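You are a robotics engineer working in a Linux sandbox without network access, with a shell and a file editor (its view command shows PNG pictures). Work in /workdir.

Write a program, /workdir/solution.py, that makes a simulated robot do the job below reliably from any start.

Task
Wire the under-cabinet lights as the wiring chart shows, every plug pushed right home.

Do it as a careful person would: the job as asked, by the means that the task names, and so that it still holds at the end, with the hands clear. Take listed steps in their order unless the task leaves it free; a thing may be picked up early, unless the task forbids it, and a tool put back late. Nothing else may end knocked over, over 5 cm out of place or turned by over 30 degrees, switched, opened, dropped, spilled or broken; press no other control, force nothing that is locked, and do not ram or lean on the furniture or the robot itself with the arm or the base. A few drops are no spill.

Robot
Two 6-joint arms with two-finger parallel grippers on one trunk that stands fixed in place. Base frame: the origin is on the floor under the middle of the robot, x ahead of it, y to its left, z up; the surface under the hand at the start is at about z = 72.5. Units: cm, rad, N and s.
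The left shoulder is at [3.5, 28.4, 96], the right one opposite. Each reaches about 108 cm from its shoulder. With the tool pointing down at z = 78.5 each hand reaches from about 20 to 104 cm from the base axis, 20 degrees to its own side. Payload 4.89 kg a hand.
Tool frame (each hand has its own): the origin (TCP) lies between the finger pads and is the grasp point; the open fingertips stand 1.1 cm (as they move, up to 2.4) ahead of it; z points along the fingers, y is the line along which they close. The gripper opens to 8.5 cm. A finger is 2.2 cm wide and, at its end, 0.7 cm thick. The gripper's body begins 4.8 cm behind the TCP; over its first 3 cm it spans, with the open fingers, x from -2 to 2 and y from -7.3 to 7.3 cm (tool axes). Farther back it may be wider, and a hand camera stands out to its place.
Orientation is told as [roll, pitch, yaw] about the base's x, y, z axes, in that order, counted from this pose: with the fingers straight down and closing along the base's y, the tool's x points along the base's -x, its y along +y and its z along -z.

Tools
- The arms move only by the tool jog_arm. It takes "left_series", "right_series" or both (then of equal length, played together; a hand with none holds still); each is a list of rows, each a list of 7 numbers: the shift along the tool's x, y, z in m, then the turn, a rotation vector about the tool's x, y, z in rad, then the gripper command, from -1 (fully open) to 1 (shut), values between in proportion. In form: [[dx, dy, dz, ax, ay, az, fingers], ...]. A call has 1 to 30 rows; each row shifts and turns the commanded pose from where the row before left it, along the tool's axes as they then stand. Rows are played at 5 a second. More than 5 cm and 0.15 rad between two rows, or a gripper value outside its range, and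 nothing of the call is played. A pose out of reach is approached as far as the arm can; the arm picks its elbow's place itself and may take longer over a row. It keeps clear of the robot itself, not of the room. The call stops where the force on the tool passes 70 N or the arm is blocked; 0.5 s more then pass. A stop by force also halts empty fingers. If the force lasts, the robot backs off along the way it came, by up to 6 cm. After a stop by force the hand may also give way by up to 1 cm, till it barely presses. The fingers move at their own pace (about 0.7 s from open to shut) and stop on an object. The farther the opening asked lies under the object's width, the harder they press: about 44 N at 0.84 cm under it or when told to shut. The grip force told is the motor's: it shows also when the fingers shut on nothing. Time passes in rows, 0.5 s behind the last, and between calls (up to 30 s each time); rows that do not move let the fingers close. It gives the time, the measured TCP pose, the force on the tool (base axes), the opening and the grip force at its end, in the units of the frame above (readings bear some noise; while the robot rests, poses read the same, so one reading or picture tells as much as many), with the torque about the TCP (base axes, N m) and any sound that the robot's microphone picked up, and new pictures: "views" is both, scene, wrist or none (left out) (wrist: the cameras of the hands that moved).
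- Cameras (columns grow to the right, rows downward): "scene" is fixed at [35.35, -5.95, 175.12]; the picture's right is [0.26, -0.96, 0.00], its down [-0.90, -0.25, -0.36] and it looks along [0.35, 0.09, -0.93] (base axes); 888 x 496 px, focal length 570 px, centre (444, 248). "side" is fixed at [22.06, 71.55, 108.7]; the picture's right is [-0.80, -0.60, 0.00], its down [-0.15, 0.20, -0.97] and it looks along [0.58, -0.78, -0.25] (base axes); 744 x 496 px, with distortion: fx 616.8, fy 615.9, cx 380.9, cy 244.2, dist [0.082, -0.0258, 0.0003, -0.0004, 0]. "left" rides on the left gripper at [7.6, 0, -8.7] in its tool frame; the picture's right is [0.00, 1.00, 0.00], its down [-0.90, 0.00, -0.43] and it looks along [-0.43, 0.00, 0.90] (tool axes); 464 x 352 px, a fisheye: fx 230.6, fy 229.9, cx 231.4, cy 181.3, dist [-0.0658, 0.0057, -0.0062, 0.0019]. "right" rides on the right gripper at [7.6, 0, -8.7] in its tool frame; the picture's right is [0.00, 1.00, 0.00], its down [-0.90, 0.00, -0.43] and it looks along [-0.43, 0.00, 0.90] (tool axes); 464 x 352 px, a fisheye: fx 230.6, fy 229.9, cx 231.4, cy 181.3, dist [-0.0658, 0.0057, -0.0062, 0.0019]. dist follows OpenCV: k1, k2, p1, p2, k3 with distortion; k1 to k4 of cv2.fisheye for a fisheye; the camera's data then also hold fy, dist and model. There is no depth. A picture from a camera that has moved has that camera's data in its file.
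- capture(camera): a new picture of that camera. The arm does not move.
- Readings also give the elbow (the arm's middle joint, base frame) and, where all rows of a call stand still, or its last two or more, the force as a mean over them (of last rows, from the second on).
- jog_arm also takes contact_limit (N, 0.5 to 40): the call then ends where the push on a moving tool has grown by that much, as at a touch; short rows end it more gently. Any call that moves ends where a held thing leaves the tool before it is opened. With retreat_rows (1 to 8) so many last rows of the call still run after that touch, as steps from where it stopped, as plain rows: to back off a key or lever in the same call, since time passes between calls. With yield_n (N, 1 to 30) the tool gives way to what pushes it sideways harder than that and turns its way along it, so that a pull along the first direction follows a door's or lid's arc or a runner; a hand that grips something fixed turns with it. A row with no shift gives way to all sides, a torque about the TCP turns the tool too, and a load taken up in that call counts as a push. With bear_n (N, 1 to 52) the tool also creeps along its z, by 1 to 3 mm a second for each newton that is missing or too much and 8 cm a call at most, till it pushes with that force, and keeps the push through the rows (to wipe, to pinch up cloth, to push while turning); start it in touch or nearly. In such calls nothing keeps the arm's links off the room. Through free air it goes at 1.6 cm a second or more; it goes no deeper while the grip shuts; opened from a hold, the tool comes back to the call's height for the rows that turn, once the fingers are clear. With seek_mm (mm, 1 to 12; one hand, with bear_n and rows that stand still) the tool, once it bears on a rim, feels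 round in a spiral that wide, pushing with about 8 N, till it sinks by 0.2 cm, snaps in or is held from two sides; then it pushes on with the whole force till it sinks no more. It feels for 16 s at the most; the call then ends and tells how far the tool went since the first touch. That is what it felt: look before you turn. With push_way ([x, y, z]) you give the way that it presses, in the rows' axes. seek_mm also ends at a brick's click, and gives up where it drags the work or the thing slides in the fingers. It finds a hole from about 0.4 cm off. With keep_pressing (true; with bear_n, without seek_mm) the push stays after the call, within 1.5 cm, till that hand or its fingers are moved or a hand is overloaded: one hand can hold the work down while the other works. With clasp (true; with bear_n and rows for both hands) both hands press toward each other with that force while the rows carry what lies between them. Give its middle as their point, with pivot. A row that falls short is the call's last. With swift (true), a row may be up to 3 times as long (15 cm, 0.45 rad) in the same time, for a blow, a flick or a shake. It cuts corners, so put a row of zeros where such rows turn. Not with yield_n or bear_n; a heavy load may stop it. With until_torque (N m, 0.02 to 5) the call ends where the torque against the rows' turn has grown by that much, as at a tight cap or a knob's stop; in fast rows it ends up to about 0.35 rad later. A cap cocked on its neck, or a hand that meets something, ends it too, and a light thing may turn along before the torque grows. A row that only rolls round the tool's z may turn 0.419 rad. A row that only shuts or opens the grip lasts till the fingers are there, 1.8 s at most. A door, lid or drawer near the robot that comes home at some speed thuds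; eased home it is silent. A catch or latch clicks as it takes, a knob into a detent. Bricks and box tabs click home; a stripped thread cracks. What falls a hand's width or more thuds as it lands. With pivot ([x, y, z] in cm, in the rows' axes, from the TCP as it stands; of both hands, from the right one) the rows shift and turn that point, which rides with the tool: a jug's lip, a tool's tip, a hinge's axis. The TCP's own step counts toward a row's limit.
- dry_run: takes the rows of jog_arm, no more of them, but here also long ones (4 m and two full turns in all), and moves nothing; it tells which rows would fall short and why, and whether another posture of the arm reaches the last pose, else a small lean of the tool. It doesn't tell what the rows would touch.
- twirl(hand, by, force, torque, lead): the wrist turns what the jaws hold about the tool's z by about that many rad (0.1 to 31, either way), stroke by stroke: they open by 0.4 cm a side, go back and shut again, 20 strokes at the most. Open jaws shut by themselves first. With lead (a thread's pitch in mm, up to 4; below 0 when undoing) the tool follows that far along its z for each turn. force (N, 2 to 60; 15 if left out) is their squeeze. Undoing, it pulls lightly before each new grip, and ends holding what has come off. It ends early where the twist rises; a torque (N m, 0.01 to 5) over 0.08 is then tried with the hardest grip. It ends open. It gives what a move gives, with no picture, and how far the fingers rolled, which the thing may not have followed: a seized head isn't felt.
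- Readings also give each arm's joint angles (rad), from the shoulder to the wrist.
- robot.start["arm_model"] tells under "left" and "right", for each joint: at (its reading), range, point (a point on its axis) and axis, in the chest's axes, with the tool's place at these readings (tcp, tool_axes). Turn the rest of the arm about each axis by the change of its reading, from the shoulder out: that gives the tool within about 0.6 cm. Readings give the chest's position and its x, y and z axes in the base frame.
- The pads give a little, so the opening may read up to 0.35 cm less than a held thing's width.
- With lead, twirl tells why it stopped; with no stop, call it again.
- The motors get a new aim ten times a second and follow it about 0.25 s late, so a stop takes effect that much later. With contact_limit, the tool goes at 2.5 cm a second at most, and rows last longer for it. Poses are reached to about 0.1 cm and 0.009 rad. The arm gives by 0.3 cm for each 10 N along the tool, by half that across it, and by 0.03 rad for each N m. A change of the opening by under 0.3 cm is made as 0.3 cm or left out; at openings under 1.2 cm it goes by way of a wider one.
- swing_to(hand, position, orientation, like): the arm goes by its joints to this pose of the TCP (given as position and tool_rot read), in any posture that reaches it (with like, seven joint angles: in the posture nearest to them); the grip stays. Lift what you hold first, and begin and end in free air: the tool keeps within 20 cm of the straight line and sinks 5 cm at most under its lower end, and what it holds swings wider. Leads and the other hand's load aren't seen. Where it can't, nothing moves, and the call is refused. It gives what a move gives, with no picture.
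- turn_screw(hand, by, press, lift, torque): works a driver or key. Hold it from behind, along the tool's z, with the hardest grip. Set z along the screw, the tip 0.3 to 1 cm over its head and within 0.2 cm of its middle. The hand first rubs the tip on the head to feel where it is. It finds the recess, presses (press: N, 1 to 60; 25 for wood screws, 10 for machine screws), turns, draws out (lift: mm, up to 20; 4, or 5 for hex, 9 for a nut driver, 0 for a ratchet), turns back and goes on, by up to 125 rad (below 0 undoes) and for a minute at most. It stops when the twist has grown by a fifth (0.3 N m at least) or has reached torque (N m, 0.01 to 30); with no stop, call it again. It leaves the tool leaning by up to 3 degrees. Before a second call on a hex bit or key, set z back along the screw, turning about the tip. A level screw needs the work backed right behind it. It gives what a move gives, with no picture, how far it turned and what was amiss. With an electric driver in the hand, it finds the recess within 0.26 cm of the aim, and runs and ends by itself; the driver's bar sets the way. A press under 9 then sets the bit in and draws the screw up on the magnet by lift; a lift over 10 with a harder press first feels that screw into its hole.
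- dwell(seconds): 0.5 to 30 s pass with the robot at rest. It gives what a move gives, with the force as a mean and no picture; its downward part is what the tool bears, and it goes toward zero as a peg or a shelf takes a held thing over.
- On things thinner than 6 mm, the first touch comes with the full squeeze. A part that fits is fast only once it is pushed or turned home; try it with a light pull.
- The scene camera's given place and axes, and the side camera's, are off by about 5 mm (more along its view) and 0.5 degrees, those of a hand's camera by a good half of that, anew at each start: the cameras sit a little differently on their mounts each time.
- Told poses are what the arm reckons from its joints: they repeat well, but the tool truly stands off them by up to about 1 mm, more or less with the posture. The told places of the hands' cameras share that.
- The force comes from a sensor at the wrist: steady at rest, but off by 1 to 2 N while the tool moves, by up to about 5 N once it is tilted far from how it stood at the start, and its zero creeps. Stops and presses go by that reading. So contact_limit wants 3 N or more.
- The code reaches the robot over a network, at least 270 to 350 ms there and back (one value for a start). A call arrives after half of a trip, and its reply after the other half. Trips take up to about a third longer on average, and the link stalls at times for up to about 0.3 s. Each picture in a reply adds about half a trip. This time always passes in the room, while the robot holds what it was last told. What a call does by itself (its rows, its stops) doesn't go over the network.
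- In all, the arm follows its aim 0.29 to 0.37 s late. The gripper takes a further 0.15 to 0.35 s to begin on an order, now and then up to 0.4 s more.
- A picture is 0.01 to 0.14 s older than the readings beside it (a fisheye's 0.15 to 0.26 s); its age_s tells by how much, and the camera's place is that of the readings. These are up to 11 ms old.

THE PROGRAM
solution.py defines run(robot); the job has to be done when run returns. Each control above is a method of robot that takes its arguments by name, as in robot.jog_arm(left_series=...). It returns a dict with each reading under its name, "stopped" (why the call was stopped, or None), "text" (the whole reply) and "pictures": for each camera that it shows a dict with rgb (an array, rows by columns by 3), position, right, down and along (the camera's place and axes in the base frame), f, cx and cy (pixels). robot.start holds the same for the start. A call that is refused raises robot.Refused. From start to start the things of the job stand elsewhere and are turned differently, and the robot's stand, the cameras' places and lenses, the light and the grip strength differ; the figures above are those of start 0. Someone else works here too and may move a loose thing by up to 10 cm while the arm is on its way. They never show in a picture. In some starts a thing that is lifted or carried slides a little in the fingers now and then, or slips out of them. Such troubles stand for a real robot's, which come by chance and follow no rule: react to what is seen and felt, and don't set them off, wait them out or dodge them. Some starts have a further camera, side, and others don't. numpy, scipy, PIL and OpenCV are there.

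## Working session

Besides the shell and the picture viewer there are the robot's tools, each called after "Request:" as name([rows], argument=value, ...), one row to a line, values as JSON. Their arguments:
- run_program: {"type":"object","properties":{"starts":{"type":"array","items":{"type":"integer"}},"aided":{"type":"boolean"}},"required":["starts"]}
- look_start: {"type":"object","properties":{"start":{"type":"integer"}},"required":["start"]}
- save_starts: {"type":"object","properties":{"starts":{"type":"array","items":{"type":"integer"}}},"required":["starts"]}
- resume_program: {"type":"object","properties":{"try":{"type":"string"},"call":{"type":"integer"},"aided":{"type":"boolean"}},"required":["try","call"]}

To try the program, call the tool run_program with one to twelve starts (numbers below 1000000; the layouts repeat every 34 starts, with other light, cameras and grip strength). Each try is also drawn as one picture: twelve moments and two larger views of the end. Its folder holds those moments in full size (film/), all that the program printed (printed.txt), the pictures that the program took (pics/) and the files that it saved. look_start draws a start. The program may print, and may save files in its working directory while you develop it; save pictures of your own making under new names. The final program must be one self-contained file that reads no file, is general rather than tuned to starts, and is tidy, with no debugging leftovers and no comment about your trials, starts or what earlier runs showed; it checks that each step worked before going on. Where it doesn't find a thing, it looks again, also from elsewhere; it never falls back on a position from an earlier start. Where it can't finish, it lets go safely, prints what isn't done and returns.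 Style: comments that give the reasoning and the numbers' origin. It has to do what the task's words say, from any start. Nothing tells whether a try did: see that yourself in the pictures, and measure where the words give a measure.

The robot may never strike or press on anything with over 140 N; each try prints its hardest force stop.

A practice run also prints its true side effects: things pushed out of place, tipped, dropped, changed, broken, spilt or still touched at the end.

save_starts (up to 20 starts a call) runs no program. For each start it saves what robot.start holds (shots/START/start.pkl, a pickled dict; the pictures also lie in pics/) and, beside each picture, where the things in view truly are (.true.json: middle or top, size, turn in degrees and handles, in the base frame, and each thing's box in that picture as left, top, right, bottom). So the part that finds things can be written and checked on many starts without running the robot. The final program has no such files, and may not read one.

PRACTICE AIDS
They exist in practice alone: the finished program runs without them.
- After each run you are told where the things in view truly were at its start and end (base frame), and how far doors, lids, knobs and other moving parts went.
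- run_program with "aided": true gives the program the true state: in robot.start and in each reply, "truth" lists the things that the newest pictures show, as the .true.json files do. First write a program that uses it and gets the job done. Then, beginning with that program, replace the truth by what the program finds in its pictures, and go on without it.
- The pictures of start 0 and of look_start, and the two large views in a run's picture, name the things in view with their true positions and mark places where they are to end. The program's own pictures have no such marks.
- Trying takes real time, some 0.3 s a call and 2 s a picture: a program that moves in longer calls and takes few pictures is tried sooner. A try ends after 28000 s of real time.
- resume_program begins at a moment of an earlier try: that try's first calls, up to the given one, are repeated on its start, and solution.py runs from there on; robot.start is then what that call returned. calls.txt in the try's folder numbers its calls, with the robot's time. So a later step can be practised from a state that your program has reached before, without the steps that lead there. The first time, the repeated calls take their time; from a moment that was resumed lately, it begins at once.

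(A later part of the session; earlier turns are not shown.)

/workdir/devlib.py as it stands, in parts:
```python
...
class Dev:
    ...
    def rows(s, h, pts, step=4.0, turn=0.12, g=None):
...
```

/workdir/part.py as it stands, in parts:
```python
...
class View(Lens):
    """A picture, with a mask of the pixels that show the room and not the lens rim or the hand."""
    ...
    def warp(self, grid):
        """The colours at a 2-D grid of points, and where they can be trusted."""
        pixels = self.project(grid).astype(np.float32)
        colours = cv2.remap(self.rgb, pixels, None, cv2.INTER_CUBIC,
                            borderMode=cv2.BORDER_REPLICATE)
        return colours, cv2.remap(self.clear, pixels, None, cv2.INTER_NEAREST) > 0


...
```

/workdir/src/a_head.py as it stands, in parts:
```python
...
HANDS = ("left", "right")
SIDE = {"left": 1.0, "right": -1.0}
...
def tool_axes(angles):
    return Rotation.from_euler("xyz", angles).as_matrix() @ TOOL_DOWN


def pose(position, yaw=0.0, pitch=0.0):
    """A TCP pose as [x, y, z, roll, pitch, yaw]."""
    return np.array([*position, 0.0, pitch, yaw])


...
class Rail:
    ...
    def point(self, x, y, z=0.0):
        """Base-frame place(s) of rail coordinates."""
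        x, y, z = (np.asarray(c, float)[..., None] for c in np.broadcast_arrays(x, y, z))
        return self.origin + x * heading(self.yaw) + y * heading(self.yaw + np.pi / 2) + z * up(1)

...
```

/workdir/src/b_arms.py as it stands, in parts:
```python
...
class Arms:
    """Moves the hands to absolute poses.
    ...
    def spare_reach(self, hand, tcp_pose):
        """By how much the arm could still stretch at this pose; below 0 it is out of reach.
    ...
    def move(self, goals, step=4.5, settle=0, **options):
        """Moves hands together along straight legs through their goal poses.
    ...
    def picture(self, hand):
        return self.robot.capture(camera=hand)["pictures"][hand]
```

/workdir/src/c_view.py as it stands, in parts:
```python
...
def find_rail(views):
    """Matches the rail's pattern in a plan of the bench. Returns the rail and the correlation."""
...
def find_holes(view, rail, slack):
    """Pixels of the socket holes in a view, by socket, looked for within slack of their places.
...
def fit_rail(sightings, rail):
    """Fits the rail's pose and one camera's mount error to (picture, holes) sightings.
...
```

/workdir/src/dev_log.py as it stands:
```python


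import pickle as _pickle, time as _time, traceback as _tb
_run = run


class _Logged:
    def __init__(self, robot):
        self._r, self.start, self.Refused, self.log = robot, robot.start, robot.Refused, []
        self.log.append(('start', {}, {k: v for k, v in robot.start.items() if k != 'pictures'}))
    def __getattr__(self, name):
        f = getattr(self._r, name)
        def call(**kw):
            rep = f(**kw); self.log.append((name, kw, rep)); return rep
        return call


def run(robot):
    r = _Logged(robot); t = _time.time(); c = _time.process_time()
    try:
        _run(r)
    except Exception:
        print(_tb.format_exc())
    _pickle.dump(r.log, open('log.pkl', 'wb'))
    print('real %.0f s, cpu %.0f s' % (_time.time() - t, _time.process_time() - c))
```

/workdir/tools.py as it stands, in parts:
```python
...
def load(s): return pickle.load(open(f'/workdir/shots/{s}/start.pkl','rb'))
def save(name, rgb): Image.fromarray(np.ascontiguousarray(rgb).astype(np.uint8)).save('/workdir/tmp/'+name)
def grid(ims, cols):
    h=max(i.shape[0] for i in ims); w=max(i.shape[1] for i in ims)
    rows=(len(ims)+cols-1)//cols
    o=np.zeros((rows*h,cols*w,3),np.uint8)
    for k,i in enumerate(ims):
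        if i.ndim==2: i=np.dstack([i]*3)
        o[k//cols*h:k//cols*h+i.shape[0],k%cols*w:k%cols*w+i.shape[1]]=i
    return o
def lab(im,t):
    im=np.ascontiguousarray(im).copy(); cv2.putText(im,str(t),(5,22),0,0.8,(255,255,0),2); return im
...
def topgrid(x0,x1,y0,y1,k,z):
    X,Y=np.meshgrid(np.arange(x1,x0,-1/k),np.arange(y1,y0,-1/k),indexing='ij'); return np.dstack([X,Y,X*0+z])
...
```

```bash
cd /workdir && cat > v1.py <<'E'
import pickle,sys
from tools import *
L=pickle.load(open(f'runs/{sys.argv[1]}/log.pkl','rb'))
P=[list(r['pictures'].values())[0] for n,k,r in L if n=='capture']
save('a.png',grid([lab(p['rgb'],i) for i,p in enumerate(P[:10])],4))
save('b.png',grid([cv2.resize(lab(p['rgb'],i+10),None,fx=2,fy=2,interpolation=cv2.INTER_CUBIC) for i,p in enumerate(P[10:])],2))
E
python v1.py 008_start4
```

```text
(no output)
```

View /workdir/tmp/a.png

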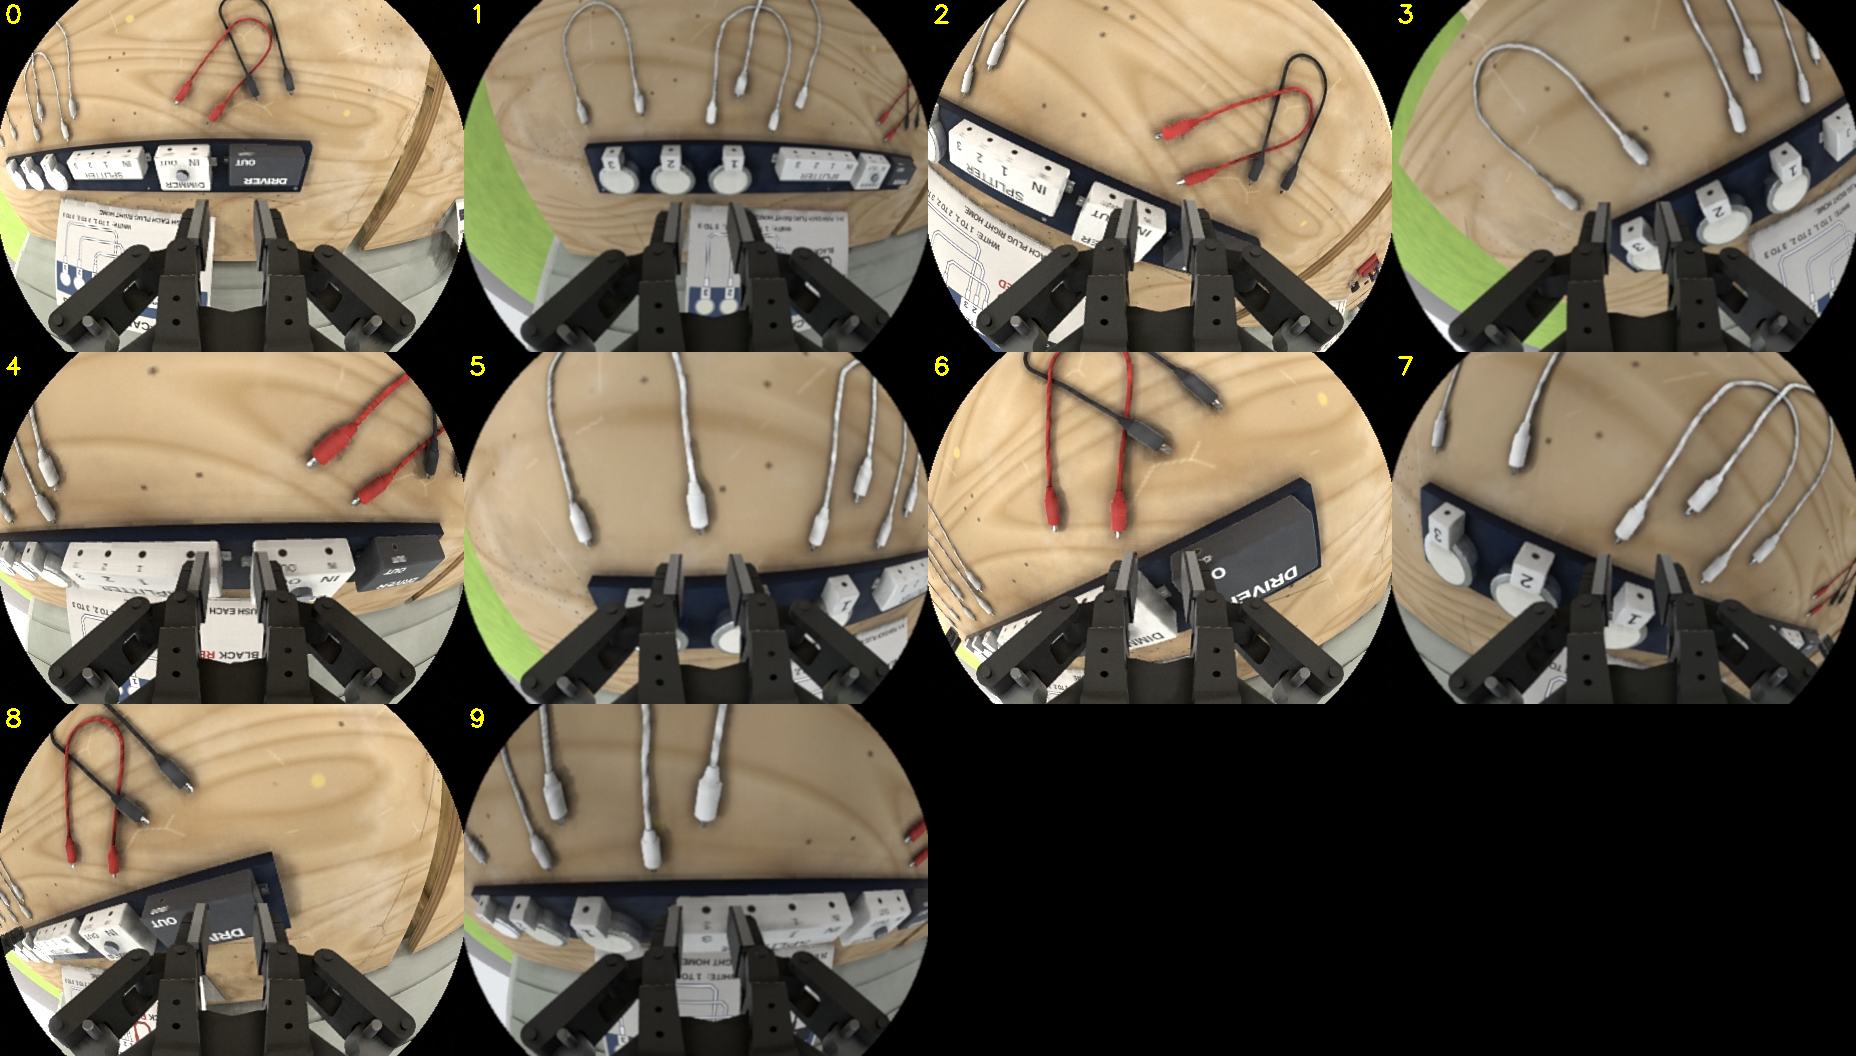

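View /workdir/tmp/b.png

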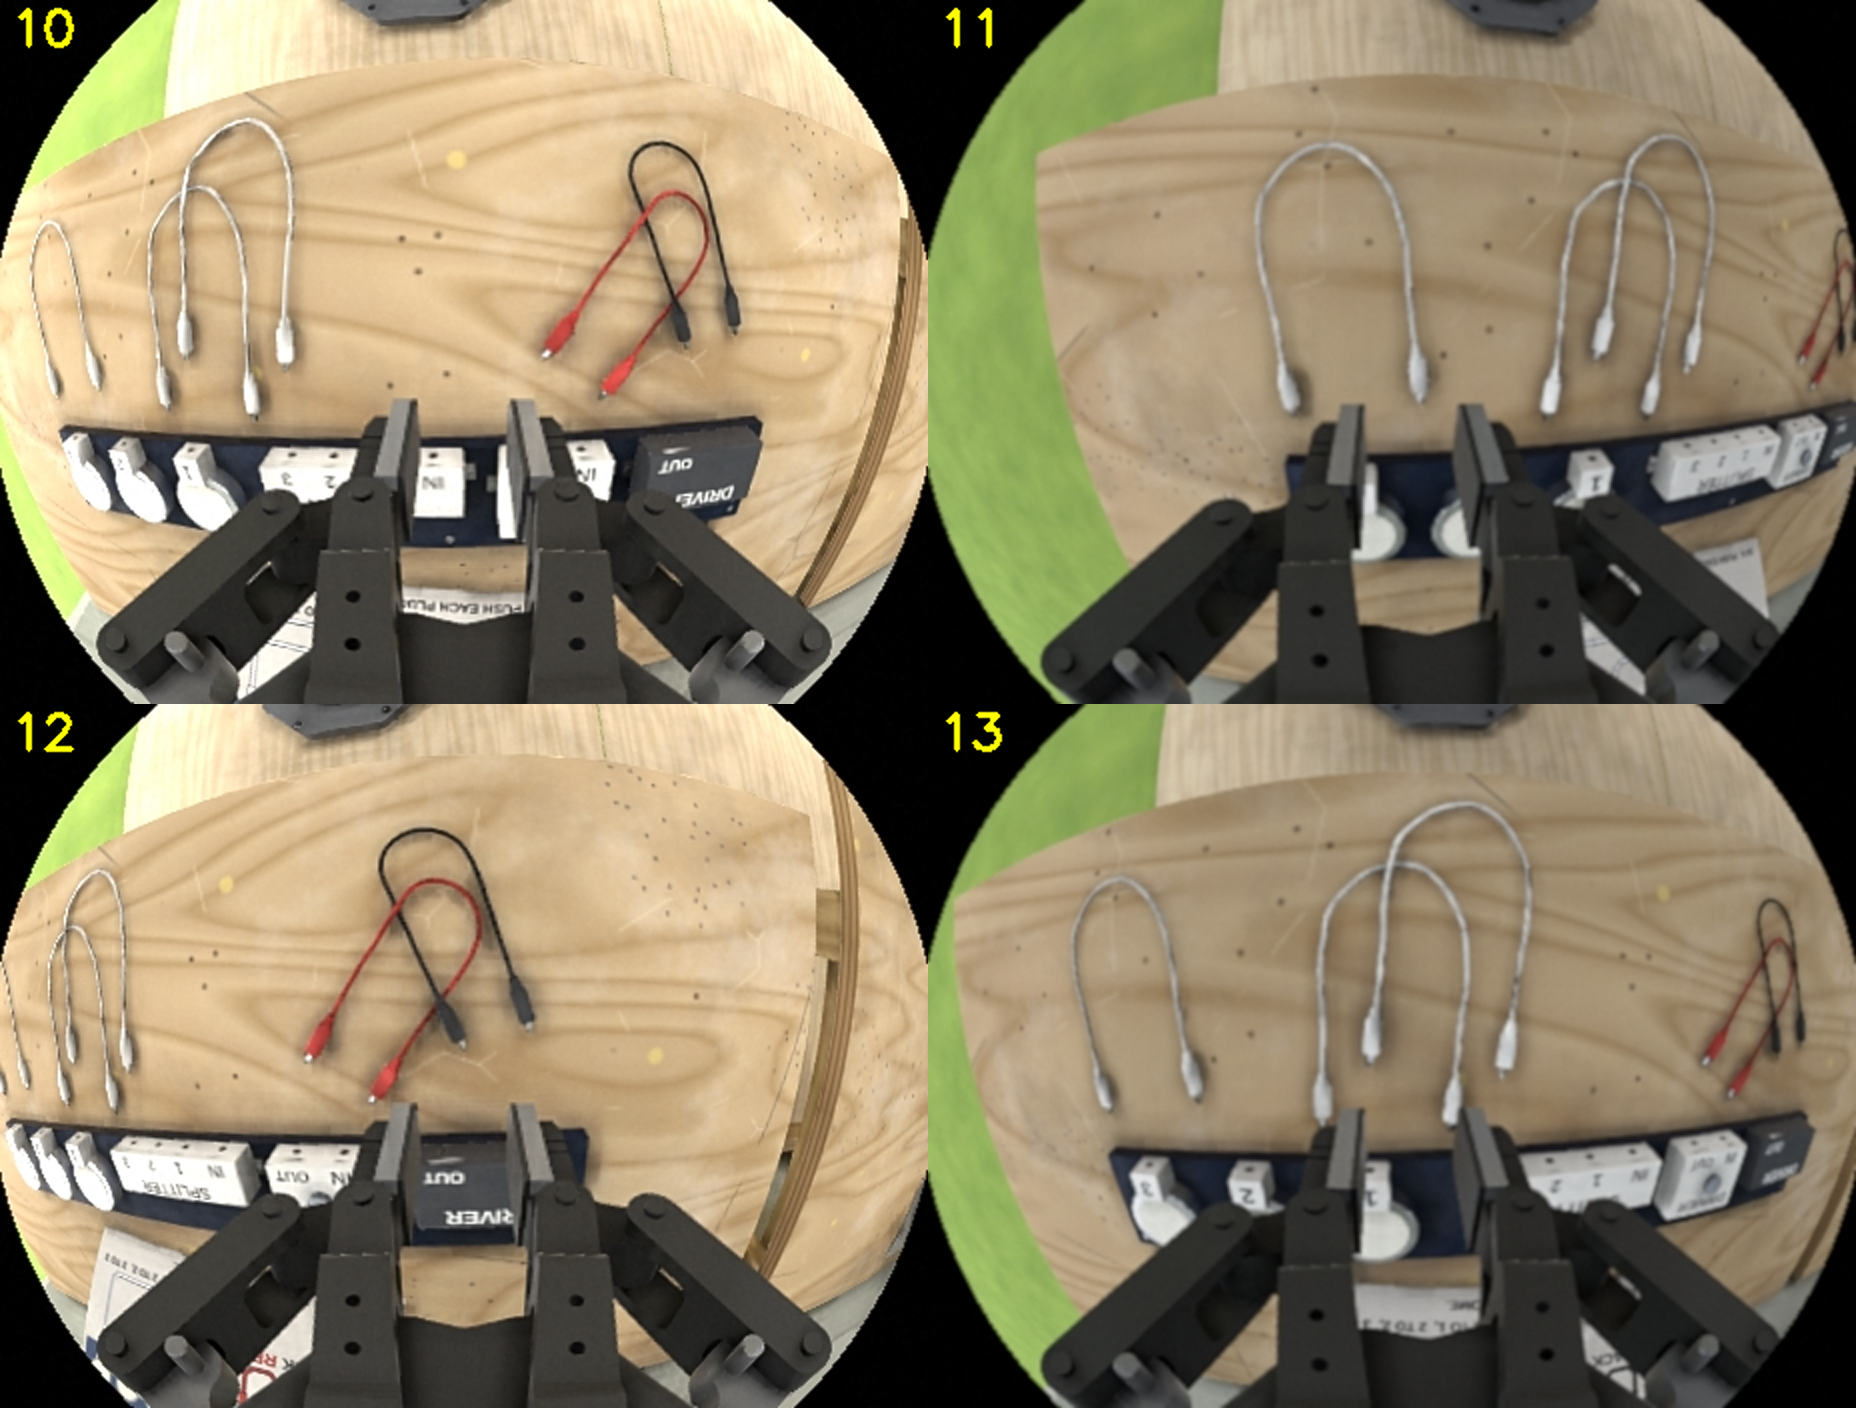

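```bash
cd /workdir && cat > v2.py <<'E'
import pickle,sys
from tools import *
import part
ims=[]
for run,i in (('008_start4',10),('008_start13',12),('008_start10',11)):
    L=pickle.load(open(f'runs/{run}/log.pkl','rb'))
    P=[list(r['pictures'].values())[0] for n,k,r in L if n=='capture']
    v=part.View(P[i],np.zeros(6))
    g=topgrid(62,80,-30,30,2,72.5)
    c,s=v.warp(g); wood=np.median(c[s],0); print(wood)
    n=v.rgb/wood
    white=n[...,2]-n[...,0]; red=n[...,0]-n[...,1]; black=1-n[...,0]
    row=[v.rgb,np.clip(128+white*250,0,255),np.clip(128+red*200,0,255),np.clip(128+black*150,0,255)]
    ims+=[r[:260].astype(np.uint8) for r in row]
save('a.png',grid(ims,4))
E
python v2.py
python - <<'E'
import json,glob,numpy as np
for s in range(34):
    T={}
    for f in sorted(glob.glob(f'/workdir/shots/{s}/pics/*.true.json')):
        d=json.load(open(f)); d=d['things'] if isinstance(d,dict) else d
        if len(d)>len(T): T=d
    if s==0: print(T[:3])
E
```

```text
[{'name': 'black lead', 'centre': [68.1, 26.6, 72.8], 'corners': [[73.2, 21.3, 73.1], [75.6, 26.8, 73.1], [64.4, 30.2, 72.7], [62.7, 26.2, 72.7]], 'top_z': 73.1, 'box': [246, 128, 298, 192]}, {'name': 'black plug', 'centre': [77.4, 26.0, 73.1], 'size': [1.3, 1.3, 4.5], 'yaw': -113.0, 'tilt': 90, 'foot_top_z': [72.5, 73.8], 'box': [263, 192, 276, 210]}, {'name': 'black plug', 'centre': [75.1, 20.5, 73.1], 'size': [1.3, 1.3, 4.5], 'yaw': -113.0, 'tilt': 90, 'foot_top_z': [72.5, 73.8], 'box': [237, 181, 248, 201]}]Traceback (most recent call last):
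  File "/workdir/v2.py", line 8, in <module>
    v=part.View(P[i],np.zeros(6))
TypeError: View.__init__() missing 1 required positional argument: 'tcp_pose'
```

View /workdir/tmp/a.png

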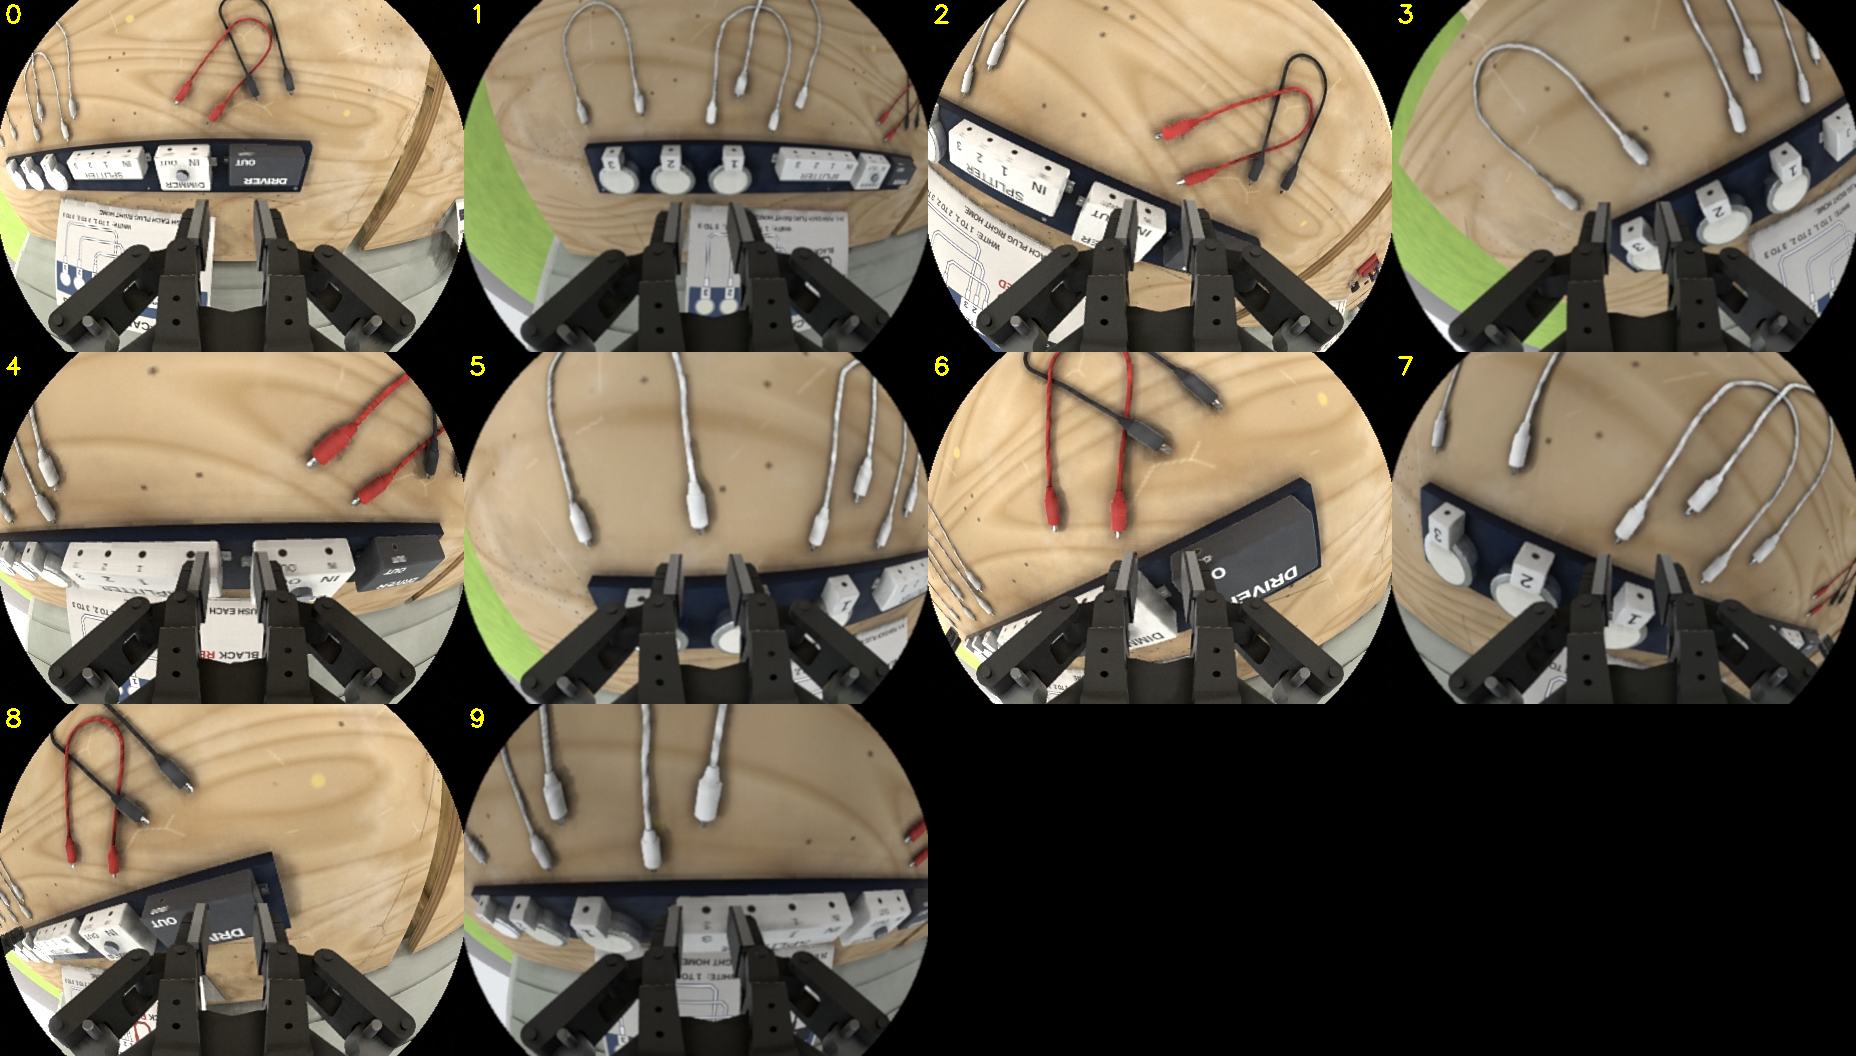

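```bash
cd /workdir && cat > build.sh <<'E'
#!/bin/bash
# usage: build.sh main.py  -> solution.py (with dev log) and part.py (importable)
cd /workdir
cat src/[a-m]_*.py > part.py
cat part.py ${1:-/dev/null} src/dev_log.py > solution.py
E
chmod +x build.sh; ./build.sh src/x_collect.py; python v2.py
python - <<'E'
import json,glob,numpy as np
for s in range(34):
    T={}
    for f in sorted(glob.glob(f'/workdir/shots/{s}/pics/*.true.json')):
        d=json.load(open(f)); d=d['things'] if isinstance(d,dict) else d
        if len(d)>len(T): T=d
    print(s,' '.join('%s(%.0f,%.0f,%.0f)'%(t['name'][0],t['centre'][0],t['centre'][1],(t['yaw']+90+180)%360-180) for t in T if 'plug' in t['name']))
E
```

```text
[221.9021  190.94226 146.2602 ]
[176.32947 155.03606 118.92783]
[168.62253  147.53735  116.921936]
0 b(77,26,-23) b(75,20,-23) r(75,15,-16) r(73,9,-16) w(77,-5,4) w(78,-15,4) w(66,0,15) w(69,-9,11) w(66,-15,-9) w(64,-25,-11)
1 b(79,35,-1) b(79,29,-1) r(76,21,3) r(76,15,3) w(76,11,-13) w(74,1,-13) w(67,4,7) w(68,-7,3) w(75,-11,-15) w(72,-20,-15)
2 b(78,23,-13) b(76,17,-13) r(76,12,-18) r(74,7,-18) w(72,-0,-4) w(71,-10,-4) w(71,-16,14) w(73,-26,14) w(73,-20,1) w(72,-30,3)
3 b(68,11,4) b(68,5,2) r(76,8,-3) r(76,2,-3) w(78,-6,-10) w(76,-16,-10) w(72,-12,-10) w(70,-22,-10) w(74,-26,10) w(76,-36,10)
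4 b(78,30,18) b(79,25,23) r(83,20,-37) r(80,15,-35) w(80,-6,-8) w(78,-16,-9) w(84,-10,-4) w(83,-20,-4) w(81,-31,6) w(82,-40,6)
5 b(68,11,12) b(70,5,12) r(81,9,-34) r(77,4,-34) w(79,-2,22) w(82,-11,22) w(84,-20,-20) w(80,-30,-20) w(69,-25,18) w(72,-34,18)
6 b(74,27,30) b(77,21,30) r(69,10,17) r(71,4,17) w(75,-8,2) w(76,-18,2) w(69,-6,2) w(70,-15,-2) w(70,-22,23) w(74,-32,23)
7 b(71,23,-7) b(70,17,-7) r(72,9,-22) r(70,4,-22) w(77,-8,-4) w(77,-18,-4) w(65,-4,15) w(67,-14,16) w(70,-29,30) w(75,-38,30)
8 b(84,34,2) b(84,28,2) r(75,19,7) r(76,13,7) w(74,-3,1) w(77,-14,0) w(77,-10,-20) w(73,-19,-22) w(73,-26,10) w(75,-36,10)
9 b(74,38,-20) b(72,32,-20) r(82,30,-2) r(82,24,-2) w(76,14,7) w(77,4,7) w(76,-1,-8) w(74,-10,-8) w(80,-17,1) w(80,-27,1)
10 b(72,41,-25) b(70,35,-25) r(67,16,-13) r(66,10,-13) w(75,4,15) w(77,-6,14) w(75,10,10) w(77,0,10) w(63,-12,11) w(64,-22,11)
11 b(70,21,11) b(71,15,12) r(81,15,-25) r(78,9,-25) w(79,4,21) w(82,-6,19) w(81,-10,-27) w(76,-20,-26) w(77,-27,2) w(78,-37,2)
12 b(80,24,39) b(83,19,39) r(72,4,-3) r(72,-2,-2) w(83,4,-16) w(80,-6,-16) w(83,-15,-17) w(80,-25,-17) w(76,-33,29) w(81,-42,29)
13 b(79,34,-168) b(72,25,101) r(82,22,-14) r(81,16,-17) w(80,1,9) w(84,-9,11) w(77,-3,6) w(78,-13,4) w(72,-20,34) w(78,-28,34)
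14 b(82,30,12) b(84,24,12) r(74,18,19) r(76,12,19) w(81,-5,15) w(84,-15,15) w(70,-2,14) w(73,-12,14) w(82,-23,6) w(83,-33,6)
15 b(68,36,24) b(71,31,24) r(78,24,-10) r(77,18,-10) w(72,4,22) w(78,-4,17) w(75,0,5) w(75,-10,2) w(73,-16,33) w(78,-25,33)
16 b(74,25,-33) b(70,20,-33) r(76,20,32) r(80,14,32) w(78,7,10) w(79,-3,10) w(74,1,20) w(78,-8,20) w(80,-26,-12) w(78,-35,-12)
17 b(74,38,9) b(75,32,9) r(68,18,3) r(68,12,3) w(77,6,1) w(77,-4,1) w(67,7,-3) w(66,-3,-2) w(68,-6,2) w(68,-16,2)
18 b(76,28,-14) b(74,22,-14) r(79,11,-7) r(78,6,-7) w(75,-1,-22) w(72,-11,-22) w(78,-13,-8) w(77,-23,-8) w(70,-19,-14) w(68,-29,-13)
19 b(77,27,-27) b(74,22,-27) r(77,14,18) r(79,9,18) w(83,-4,-7) w(81,-13,-7) w(82,-7,2) w(82,-17,1) w(83,-26,-10) w(81,-36,-10)
20 b(83,31,-12) b(82,25,-12) r(82,18,-18) r(80,12,-18) w(77,6,23) w(80,-4,24) w(76,-9,-4) w(75,-18,-5) w(82,-26,-23) w(78,-35,-23)
21 b(72,32,24) b(74,26,24) r(68,13,-30) r(66,7,-30) w(75,14,11) w(77,4,11) w(72,-2,12) w(74,-12,12) w(71,-25,9) w(72,-35,9)
22 b(70,41,13) b(71,35,13) r(70,27,-5) r(69,21,-5) w(75,14,-16) w(72,4,-16) w(67,10,-2) w(67,-0,-2) w(76,-8,-13) w(74,-18,-13)
23 b(74,30,-29) b(71,25,-29) r(65,7,-9) r(64,1,-9) w(76,10,-16) w(74,1,-16) w(73,-4,-4) w(72,-14,-4) w(70,-28,24) w(74,-37,24)
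24 b(80,38,12) b(81,32,12) r(75,23,21) r(77,18,21) w(78,-1,9) w(79,-10,9) w(82,6,9) w(84,-4,9) w(83,-17,-11) w(81,-26,-11)
25 b(79,25,13) b(81,19,13) r(71,1,-14) r(70,-5,-12) w(81,5,8) w(82,-5,8) w(74,-16,31) w(78,-25,26) w(70,-27,-7) w(68,-37,-7)
26 b(73,28,2) b(73,22,2) r(70,9,-13) r(69,3,-7) w(76,5,-3) w(76,-5,-3) w(75,-8,-18) w(72,-18,-18) w(68,-30,2) w(68,-40,2)
27 b(74,21,16) b(76,15,16) r(73,7,-19) r(71,1,-19) w(76,-15,-20) w(73,-24,-20) w(74,-11,10) w(76,-20,10) w(65,-24,-29) w(61,-32,-29)
28 b(63,35,27) b(66,30,27) r(67,18,-18) r(65,12,-15) w(76,22,-21) w(72,12,-22) w(73,6,21) w(76,-3,21) w(76,-12,17) w(79,-21,17)
29 b(71,26,2) b(72,20,2) r(82,15,7) r(83,9,7) w(78,-5,18) w(82,-14,22) w(76,-0,1) w(74,-12,-4) w(82,-22,-7) w(81,-32,-7)
30 b(75,36,-17) b(73,30,-17) r(76,21,-2) r(76,15,-2) w(73,9,14) w(75,-1,14) w(73,3,-3) w(72,-7,-3) w(75,-18,13) w(77,-28,13)
31 b(83,19,2) b(83,13,2) r(75,4,5) r(76,-1,5) w(78,-6,-8) w(76,-15,-11) w(80,-20,-30) w(75,-29,-25) w(73,-38,28) w(78,-47,28)
32 b(73,36,11) b(74,30,11) r(66,18,15) r(67,12,14) w(77,16,3) w(77,6,2) w(68,4,-13) w(65,-5,-17) w(64,-11,33) w(70,-19,33)
33 b(74,9,3) b(74,3,3) r(82,5,-2) r(82,-1,-2) w(80,-6,-7) w(77,-16,-12) w(80,-21,-29) w(74,-29,-33) w(76,-35,1) w(76,-45,1)
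```

View /workdir/tmp/a.png

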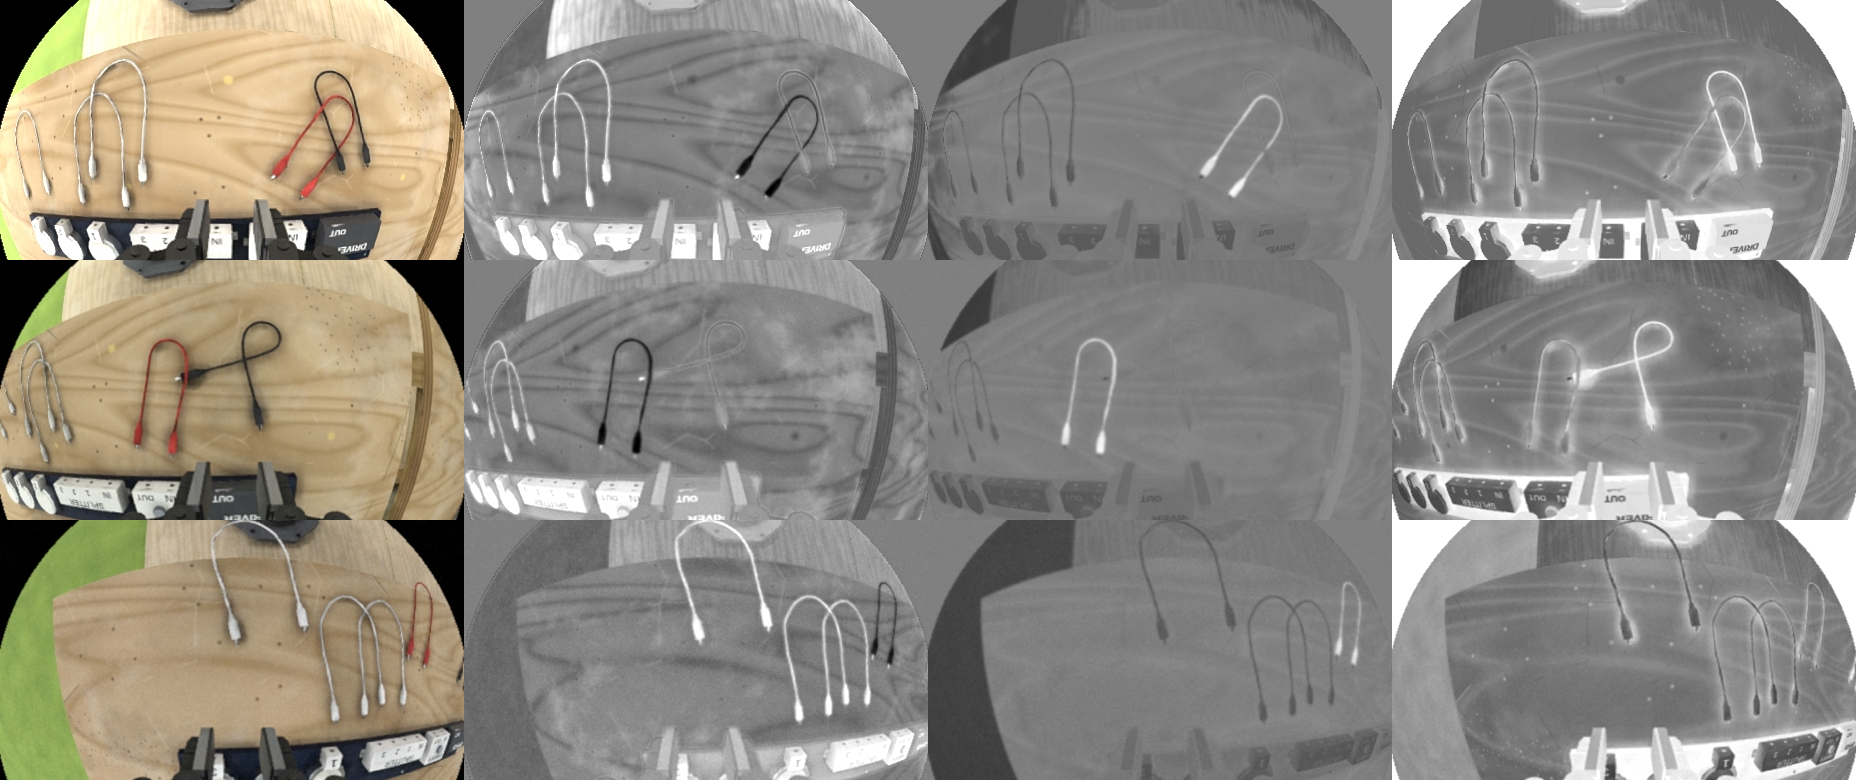

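```bash
cd /workdir && cat > src/x_collect.py <<'E'


def run(robot):
    arms = Arms(robot)
    arms.move({h: [pose([78, 22 * SIDE[h], 98], 0, -0.3)] for h in HANDS}, settle=1)
    rail, sc = find_rail([View(arms.picture(h), np.zeros(6)) for h in HANDS])
    stations = [(5, -34, 0.0, 0.0, -0.3), (9, -28, -1.5, 0.5, -0.6), (4, -34, -1.5, -0.5, -0.6), (22, -12, -1.5, 0.0, -0.6)]
    seen = {h: [] for h in HANDS}
    for yl, yr, x, yaw, pitch in stations:
        goals = {h: [pose(rail.point(x, y, 10), rail.yaw + yaw, pitch)] for h, y in zip(HANDS, (yl, yr))}
        arms.move(goals, settle=2)
        for h in HANDS:
            p = arms.picture(h); seen[h].append((p, find_holes(View(p, np.zeros(6)), rail, 1.5)))
    for h in HANDS:
        r, e, m = fit_rail(seen[h], rail)
        print(h, r.origin.round(2), round(r.yaw, 4), e.round(3), [list(x) for _, x in seen[h]], np.median(m).round(2), m.max().round(2))
    for ps in (((-18, 18), (-18, -24)), ((-8, 2), (-8, -36))):
        goals = {h: [pose(rail.point(*p, 23), rail.yaw, 0.1)] for h, p in zip(HANDS, ps)}
        arms.move(goals, settle=1)
        for h in HANDS:
            arms.picture(h)
    out = []
    for y, pitch, yaw in ((10, 0, 0), (0, 0, 0), (-4, 0, 0), (-8, 0, 0), (-12, 0, 0), (-16, -0.2, 0), (-24, -0.2, 0), (10, 0, 2.4), (10, 0, -2.8), (10, 0, -3.1), (10, 0, 2.9)):
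        a, b = arms.aim['left'], pose([86.5, y, 77.5], yaw, pitch)
        path = np.linspace(a, b, 12); rows = []
        for p, q in zip(path, path[1:]):
            back = tool_axes(p[3:]).T
            rows.append(np.r_[back @ (q - p)[:3] / 100, Rotation.from_matrix(back @ tool_axes(q[3:])).as_rotvec(), 0.4].tolist())
        out.append('%s %.1f %s' % ((y, pitch, yaw), arms.spare_reach('left', b), robot.dry_run(left_series=rows)['text'][:230]))
    open('reach.txt', 'w').write('\n'.join(out))
E
./build.sh src/x_collect.py
```

```text
(no output)
```

Request:
run_program(starts=[13,15,29], aided=true)

```text
start 13: the program ran to its end; ended at 29 s after 32 calls; force stops 0; side effects: none; picture: runs/009_start13/film.png
truly, at the start (base frame, cm): black lead middle [69.8, 33.5, 73.2]; black plug middle [78.6, 34.4, 73.1], turned 102.0 degrees; black plug middle [72.4, 25.3, 73.1], turned 11.0 degrees; red lead middle [72.9, 21.5, 73.2]; red plug middle [82.4, 21.8, 73.1], turned -104.0 degrees; red plug middle [80.9, 16.2, 73.1], turned -107.0 degrees; white lead middle [71.2, -6.4, 72.7]; white plug middle [79.5, 0.6, 73.1], turned -81.0 degrees; white plug middle [83.8, -8.8, 73.1], turned -79.0 degrees; white lead middle [66.5, -9.1, 72.8]; white plug middle [77.0, -3.3, 73.1], turned -84.0 degrees; white plug middle [77.6, -13.3, 73.1], turned -86.0 degrees; white lead middle [66.1, -30.4, 72.7]; white plug middle [72.2, -20.3, 73.1], turned -56.0 degrees; white plug middle [77.8, -28.5, 73.1], turned -56.0 degrees
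truly, at the end (base frame, cm): black lead middle [69.8, 33.5, 73.2]; black plug middle [78.6, 34.4, 73.1], turned 102.0 degrees; black plug middle [72.4, 25.3, 73.1], turned 11.0 degrees; red lead middle [72.9, 21.5, 73.2]; red plug middle [82.4, 21.8, 73.1], turned -104.0 degrees; red plug middle [80.9, 16.2, 73.1], turned -107.0 degrees; white lead middle [71.2, -6.4, 72.7]; white plug middle [79.5, 0.6, 73.1], turned -81.0 degrees; white plug middle [83.8, -8.8, 73.1], turned -79.0 degrees; white lead middle [66.5, -9.1, 72.8]; white plug middle [77.0, -3.3, 73.1], turned -84.0 degrees; white plug middle [77.6, -13.3, 73.1], turned -86.0 degrees; white lead middle [66.1, -30.4, 72.7]; white plug middle [72.2, -20.3, 73.1], turned -56.0 degrees; white plug middle [77.8, -28.5, 73.1], turned -56.0 degrees; wiring chart middle [114.5, -9.1, 85.8], turned -86.0 degrees
left [87.94 10.46 72.55] 0.0004 [-0.01   0.228  0.583 -0.006  0.001  0.001] [[3, 4, 5, 6], [3, 4], [3, 4, 5], [1, 2]] 0.06 0.16
right [88.   10.33 72.61] 0.0012 [-0.053 -0.272  0.258 -0.004 -0.001  0.005] [[7, 8], [7, 8, 9], [7, 8], [3, 4, 5, 6, 7]] 0.09 0.32
real 20 s, cpu 1 s

start 15: the program ran to its end; ended at 27 s after 32 calls; force stops 0; side effects: none; picture: runs/009_start15/film.png
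truly, at the start (base frame, cm): black lead middle [61.5, 30.0, 72.8]; black plug middle [68.4, 36.4, 73.1], turned -66.0 degrees; black plug middle [70.8, 30.9, 73.1], turned -66.0 degrees; red lead middle [68.9, 22.9, 72.7]; red plug middle [78.4, 24.2, 73.1], turned -100.0 degrees; red plug middle [77.3, 18.3, 73.1], turned -100.0 degrees; white lead middle [65.0, -4.1, 72.8]; white plug middle [72.4, 4.4, 73.1], turned -68.0 degrees; white plug middle [77.6, -4.4, 73.1], turned -73.0 degrees; white lead middle [64.5, -5.4, 72.7]; white plug middle [75.2, 0.1, 73.1], turned -85.0 degrees; white plug middle [75.4, -9.9, 73.1], turned -88.0 degrees; white lead middle [66.5, -26.6, 72.7]; white plug middle [72.8, -16.5, 73.1], turned -57.0 degrees; white plug middle [78.2, -24.9, 73.1], turned -57.0 degrees
truly, at the end (base frame, cm): black lead middle [61.5, 30.0, 72.8]; black plug middle [68.4, 36.4, 73.1], turned -66.0 degrees; black plug middle [70.8, 30.9, 73.1], turned -66.0 degrees; red lead middle [68.9, 22.9, 72.7]; red plug middle [78.4, 24.2, 73.1], turned -100.0 degrees; red plug middle [77.3, 18.3, 73.1], turned -100.0 degrees; white lead middle [65.0, -4.1, 72.8]; white plug middle [72.4, 4.4, 73.1], turned -68.0 degrees; white plug middle [77.6, -4.4, 73.1], turned -73.0 degrees; white lead middle [64.5, -5.4, 72.7]; white plug middle [75.2, 0.1, 73.1], turned -85.0 degrees; white plug middle [75.4, -9.9, 73.1], turned -88.0 degrees; white lead middle [66.5, -26.6, 72.7]; white plug middle [72.8, -16.5, 73.1], turned -57.0 degrees; white plug middle [78.2, -24.9, 73.1], turned -57.0 degrees; wiring chart middle [108.2, -3.1, 85.8], turned -93.0 degrees
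left [83.08 15.14 72.62] -0.0013 [ 0.072  0.209 -0.355 -0.007  0.004 -0.002] [[2, 3, 4, 5, 6], [1, 2, 3, 4], [1, 2, 3, 4, 5], [1, 2]] 0.06 0.15
right [82.9  15.25 72.57] -0.001 [-0.439 -0.213 -0.549 -0.001  0.001 -0.004] [[7, 8, 9], [7, 8, 9], [7, 8], [3, 4, 5, 6, 7]] 0.08 0.14
real 19 s, cpu 1 s

start 29: the program ran to its end; ended at 27 s after 32 calls; force stops 0; side effects: none; picture: runs/009_start29/film.png
truly, at the start (base frame, cm): black lead middle [62.5, 22.9, 72.7]; black plug middle [71.2, 26.3, 73.1], turned -88.0 degrees; black plug middle [71.5, 20.3, 73.1], turned -88.0 degrees; red lead middle [73.3, 10.7, 72.7]; red plug middle [82.1, 14.7, 73.1], turned -83.0 degrees; red plug middle [82.8, 8.8, 73.1], turned -83.0 degrees; white lead middle [69.6, -13.8, 72.7]; white plug middle [77.7, -5.1, 73.1], turned -72.0 degrees; white plug middle [81.5, -14.4, 73.1], turned -68.0 degrees; white lead middle [64.4, -5.5, 72.8]; white plug middle [76.4, -0.2, 73.1], turned -89.0 degrees; white plug middle [73.7, -12.1, 73.1], turned -94.0 degrees; white lead middle [71.1, -25.9, 72.7]; white plug middle [82.4, -22.3, 73.1], turned -97.0 degrees; white plug middle [81.1, -32.2, 73.1], turned -97.0 degrees
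truly, at the end (base frame, cm): black lead middle [62.5, 22.9, 72.7]; black plug middle [71.2, 26.3, 73.1], turned -88.0 degrees; black plug middle [71.5, 20.3, 73.1], turned -88.0 degrees; red lead middle [73.3, 10.7, 72.7]; red plug middle [82.1, 14.7, 73.1], turned -83.0 degrees; red plug middle [82.8, 8.8, 73.1], turned -83.0 degrees; white lead middle [69.6, -13.8, 72.7]; white plug middle [77.7, -5.1, 73.1], turned -72.0 degrees; white plug middle [81.5, -14.4, 73.1], turned -68.0 degrees; white lead middle [64.4, -5.5, 72.8]; white plug middle [76.4, -0.2, 73.1], turned -89.0 degrees; white plug middle [73.7, -12.1, 73.1], turned -94.0 degrees; white lead middle [71.1, -25.9, 72.7]; white plug middle [82.4, -22.3, 73.1], turned -97.0 degrees; white plug middle [81.1, -32.2, 73.1], turned -97.0 degrees; wiring chart middle [118.1, 3.4, 85.8], turned -89.0 degrees
left [87.84  5.22 72.41] -0.0012 [-0.185  0.208  0.175 -0.002 -0.002  0.004] [[2, 3, 4, 5, 6], [2, 3, 4], [1, 2, 3, 4, 5], [1, 2]] 0.09 0.28
right [87.95  5.33 72.59] -0.0 [-0.122  0.167 -0.167 -0.004 -0.004 -0.003] [[7, 8], [7, 8], [7, 8], [3, 4, 5, 6, 7]] 0.06 0.14
real 19 s, cpu 1 s
```

```bash
cd /workdir && cat runs/009_start13/reach.txt; python - <<'E'
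import pickle
L=pickle.load(open('runs/009_start13/log.pkl','rb'))
print(L[0][2]['arm_model']['left'])
E
```

```text
(10, 0, 0) 5.9 every row is in reach
(0, 0, 0) 1.7 every row is in reach
(-4, 0, 0) -0.2 every row is in reach
(-8, 0, 0) -2.3 left hand would fall short: row 10, 11 (row 10: joint 3 at its end (1 is at the shoulder); short by 2.3 cm and 0.0 rad; no clear posture reaches the last pose from here; it does with the tool turned by [0.0, -0.524, 0.0] rad about
(-12, 0, 0) -4.5 left hand would fall short: row 8, 9, 10, 11 (row 8: joint 3 at its end (1 is at the shoulder); short by 0.9 cm and 0.0 rad; no clear posture reaches the last pose from here; it does with the tool turned by [-0.367, -0.367, 0.0] r
(-16, -0.2, 0) -2.9 left hand would fall short: row 10, 11 (row 10: joint 3 at its end (1 is at the shoulder); short by 3.2 cm and 0.017 rad; no clear posture reaches the last pose from here; it does with the tool turned by [-0.367, -0.367, -0.07] ra
(-24, -0.2, 0) -8.0 left hand would fall short: row 7, 8, 9, 10, 11 (row 7: joint 3 at its end (1 is at the shoulder); short by 1.1 cm and 0.0 rad; no clear posture reaches the last pose from here)
(10, 0, 2.4) -1.0 every row is in reach
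(10, 0, -2.8) 5.9 every row is in reach
(10, 0, -3.1) -1.0 every row is in reach
(10, 0, 2.9) -1.0 left hand would fall short: row 11 (row 11: joint 6 at its end (1 is at the shoulder); short by 0.4 cm and 0.07 rad; no clear posture reaches the last pose from here; it does with the tool turned by [-0.262, 0.07, 0.0] rad about t{'at': [0.09303, 0.17226, 0.0, 1.58074, 1.75406, 1.57062, 0.0932], 'range': [[-2.96706, 2.96706], [-1.65806, 1.95477], [0.0, 0.0], [0.03491, 2.86234], [-1.15192, 4.76475], [-2.96706, 2.96706], [-3.05433, 3.05433]], 'point': [[6.0, 42.0, 0.0], [4.72, 28.26, 0.0], [4.72, 28.26, 0.0], [13.19, 40.63, 41.87], [51.57, 37.05, 34.77], [50.39, 24.4, 34.77], [60.36, 23.47, 24.78]], 'axis': [[0.0, 0.0, -1.0], [0.0928, 0.9957, 0.0], [0.0, 0.0, 0.0], [0.0928, 0.9957, 0.0], [-0.0928, -0.9957, 0.0], [0.9957, -0.0928, 0.0012], [-0.0012, 0.0003, 1.0]], 'slides': [False, False, False, False, False, False, False], 'tcp': [60.38, 23.47, 10.58], 'tool_axes': [[-1.0, -0.0003, -0.0012], [-0.0003, 1.0, -0.0003], [0.0012, -0.0003, -1.0]]}
```

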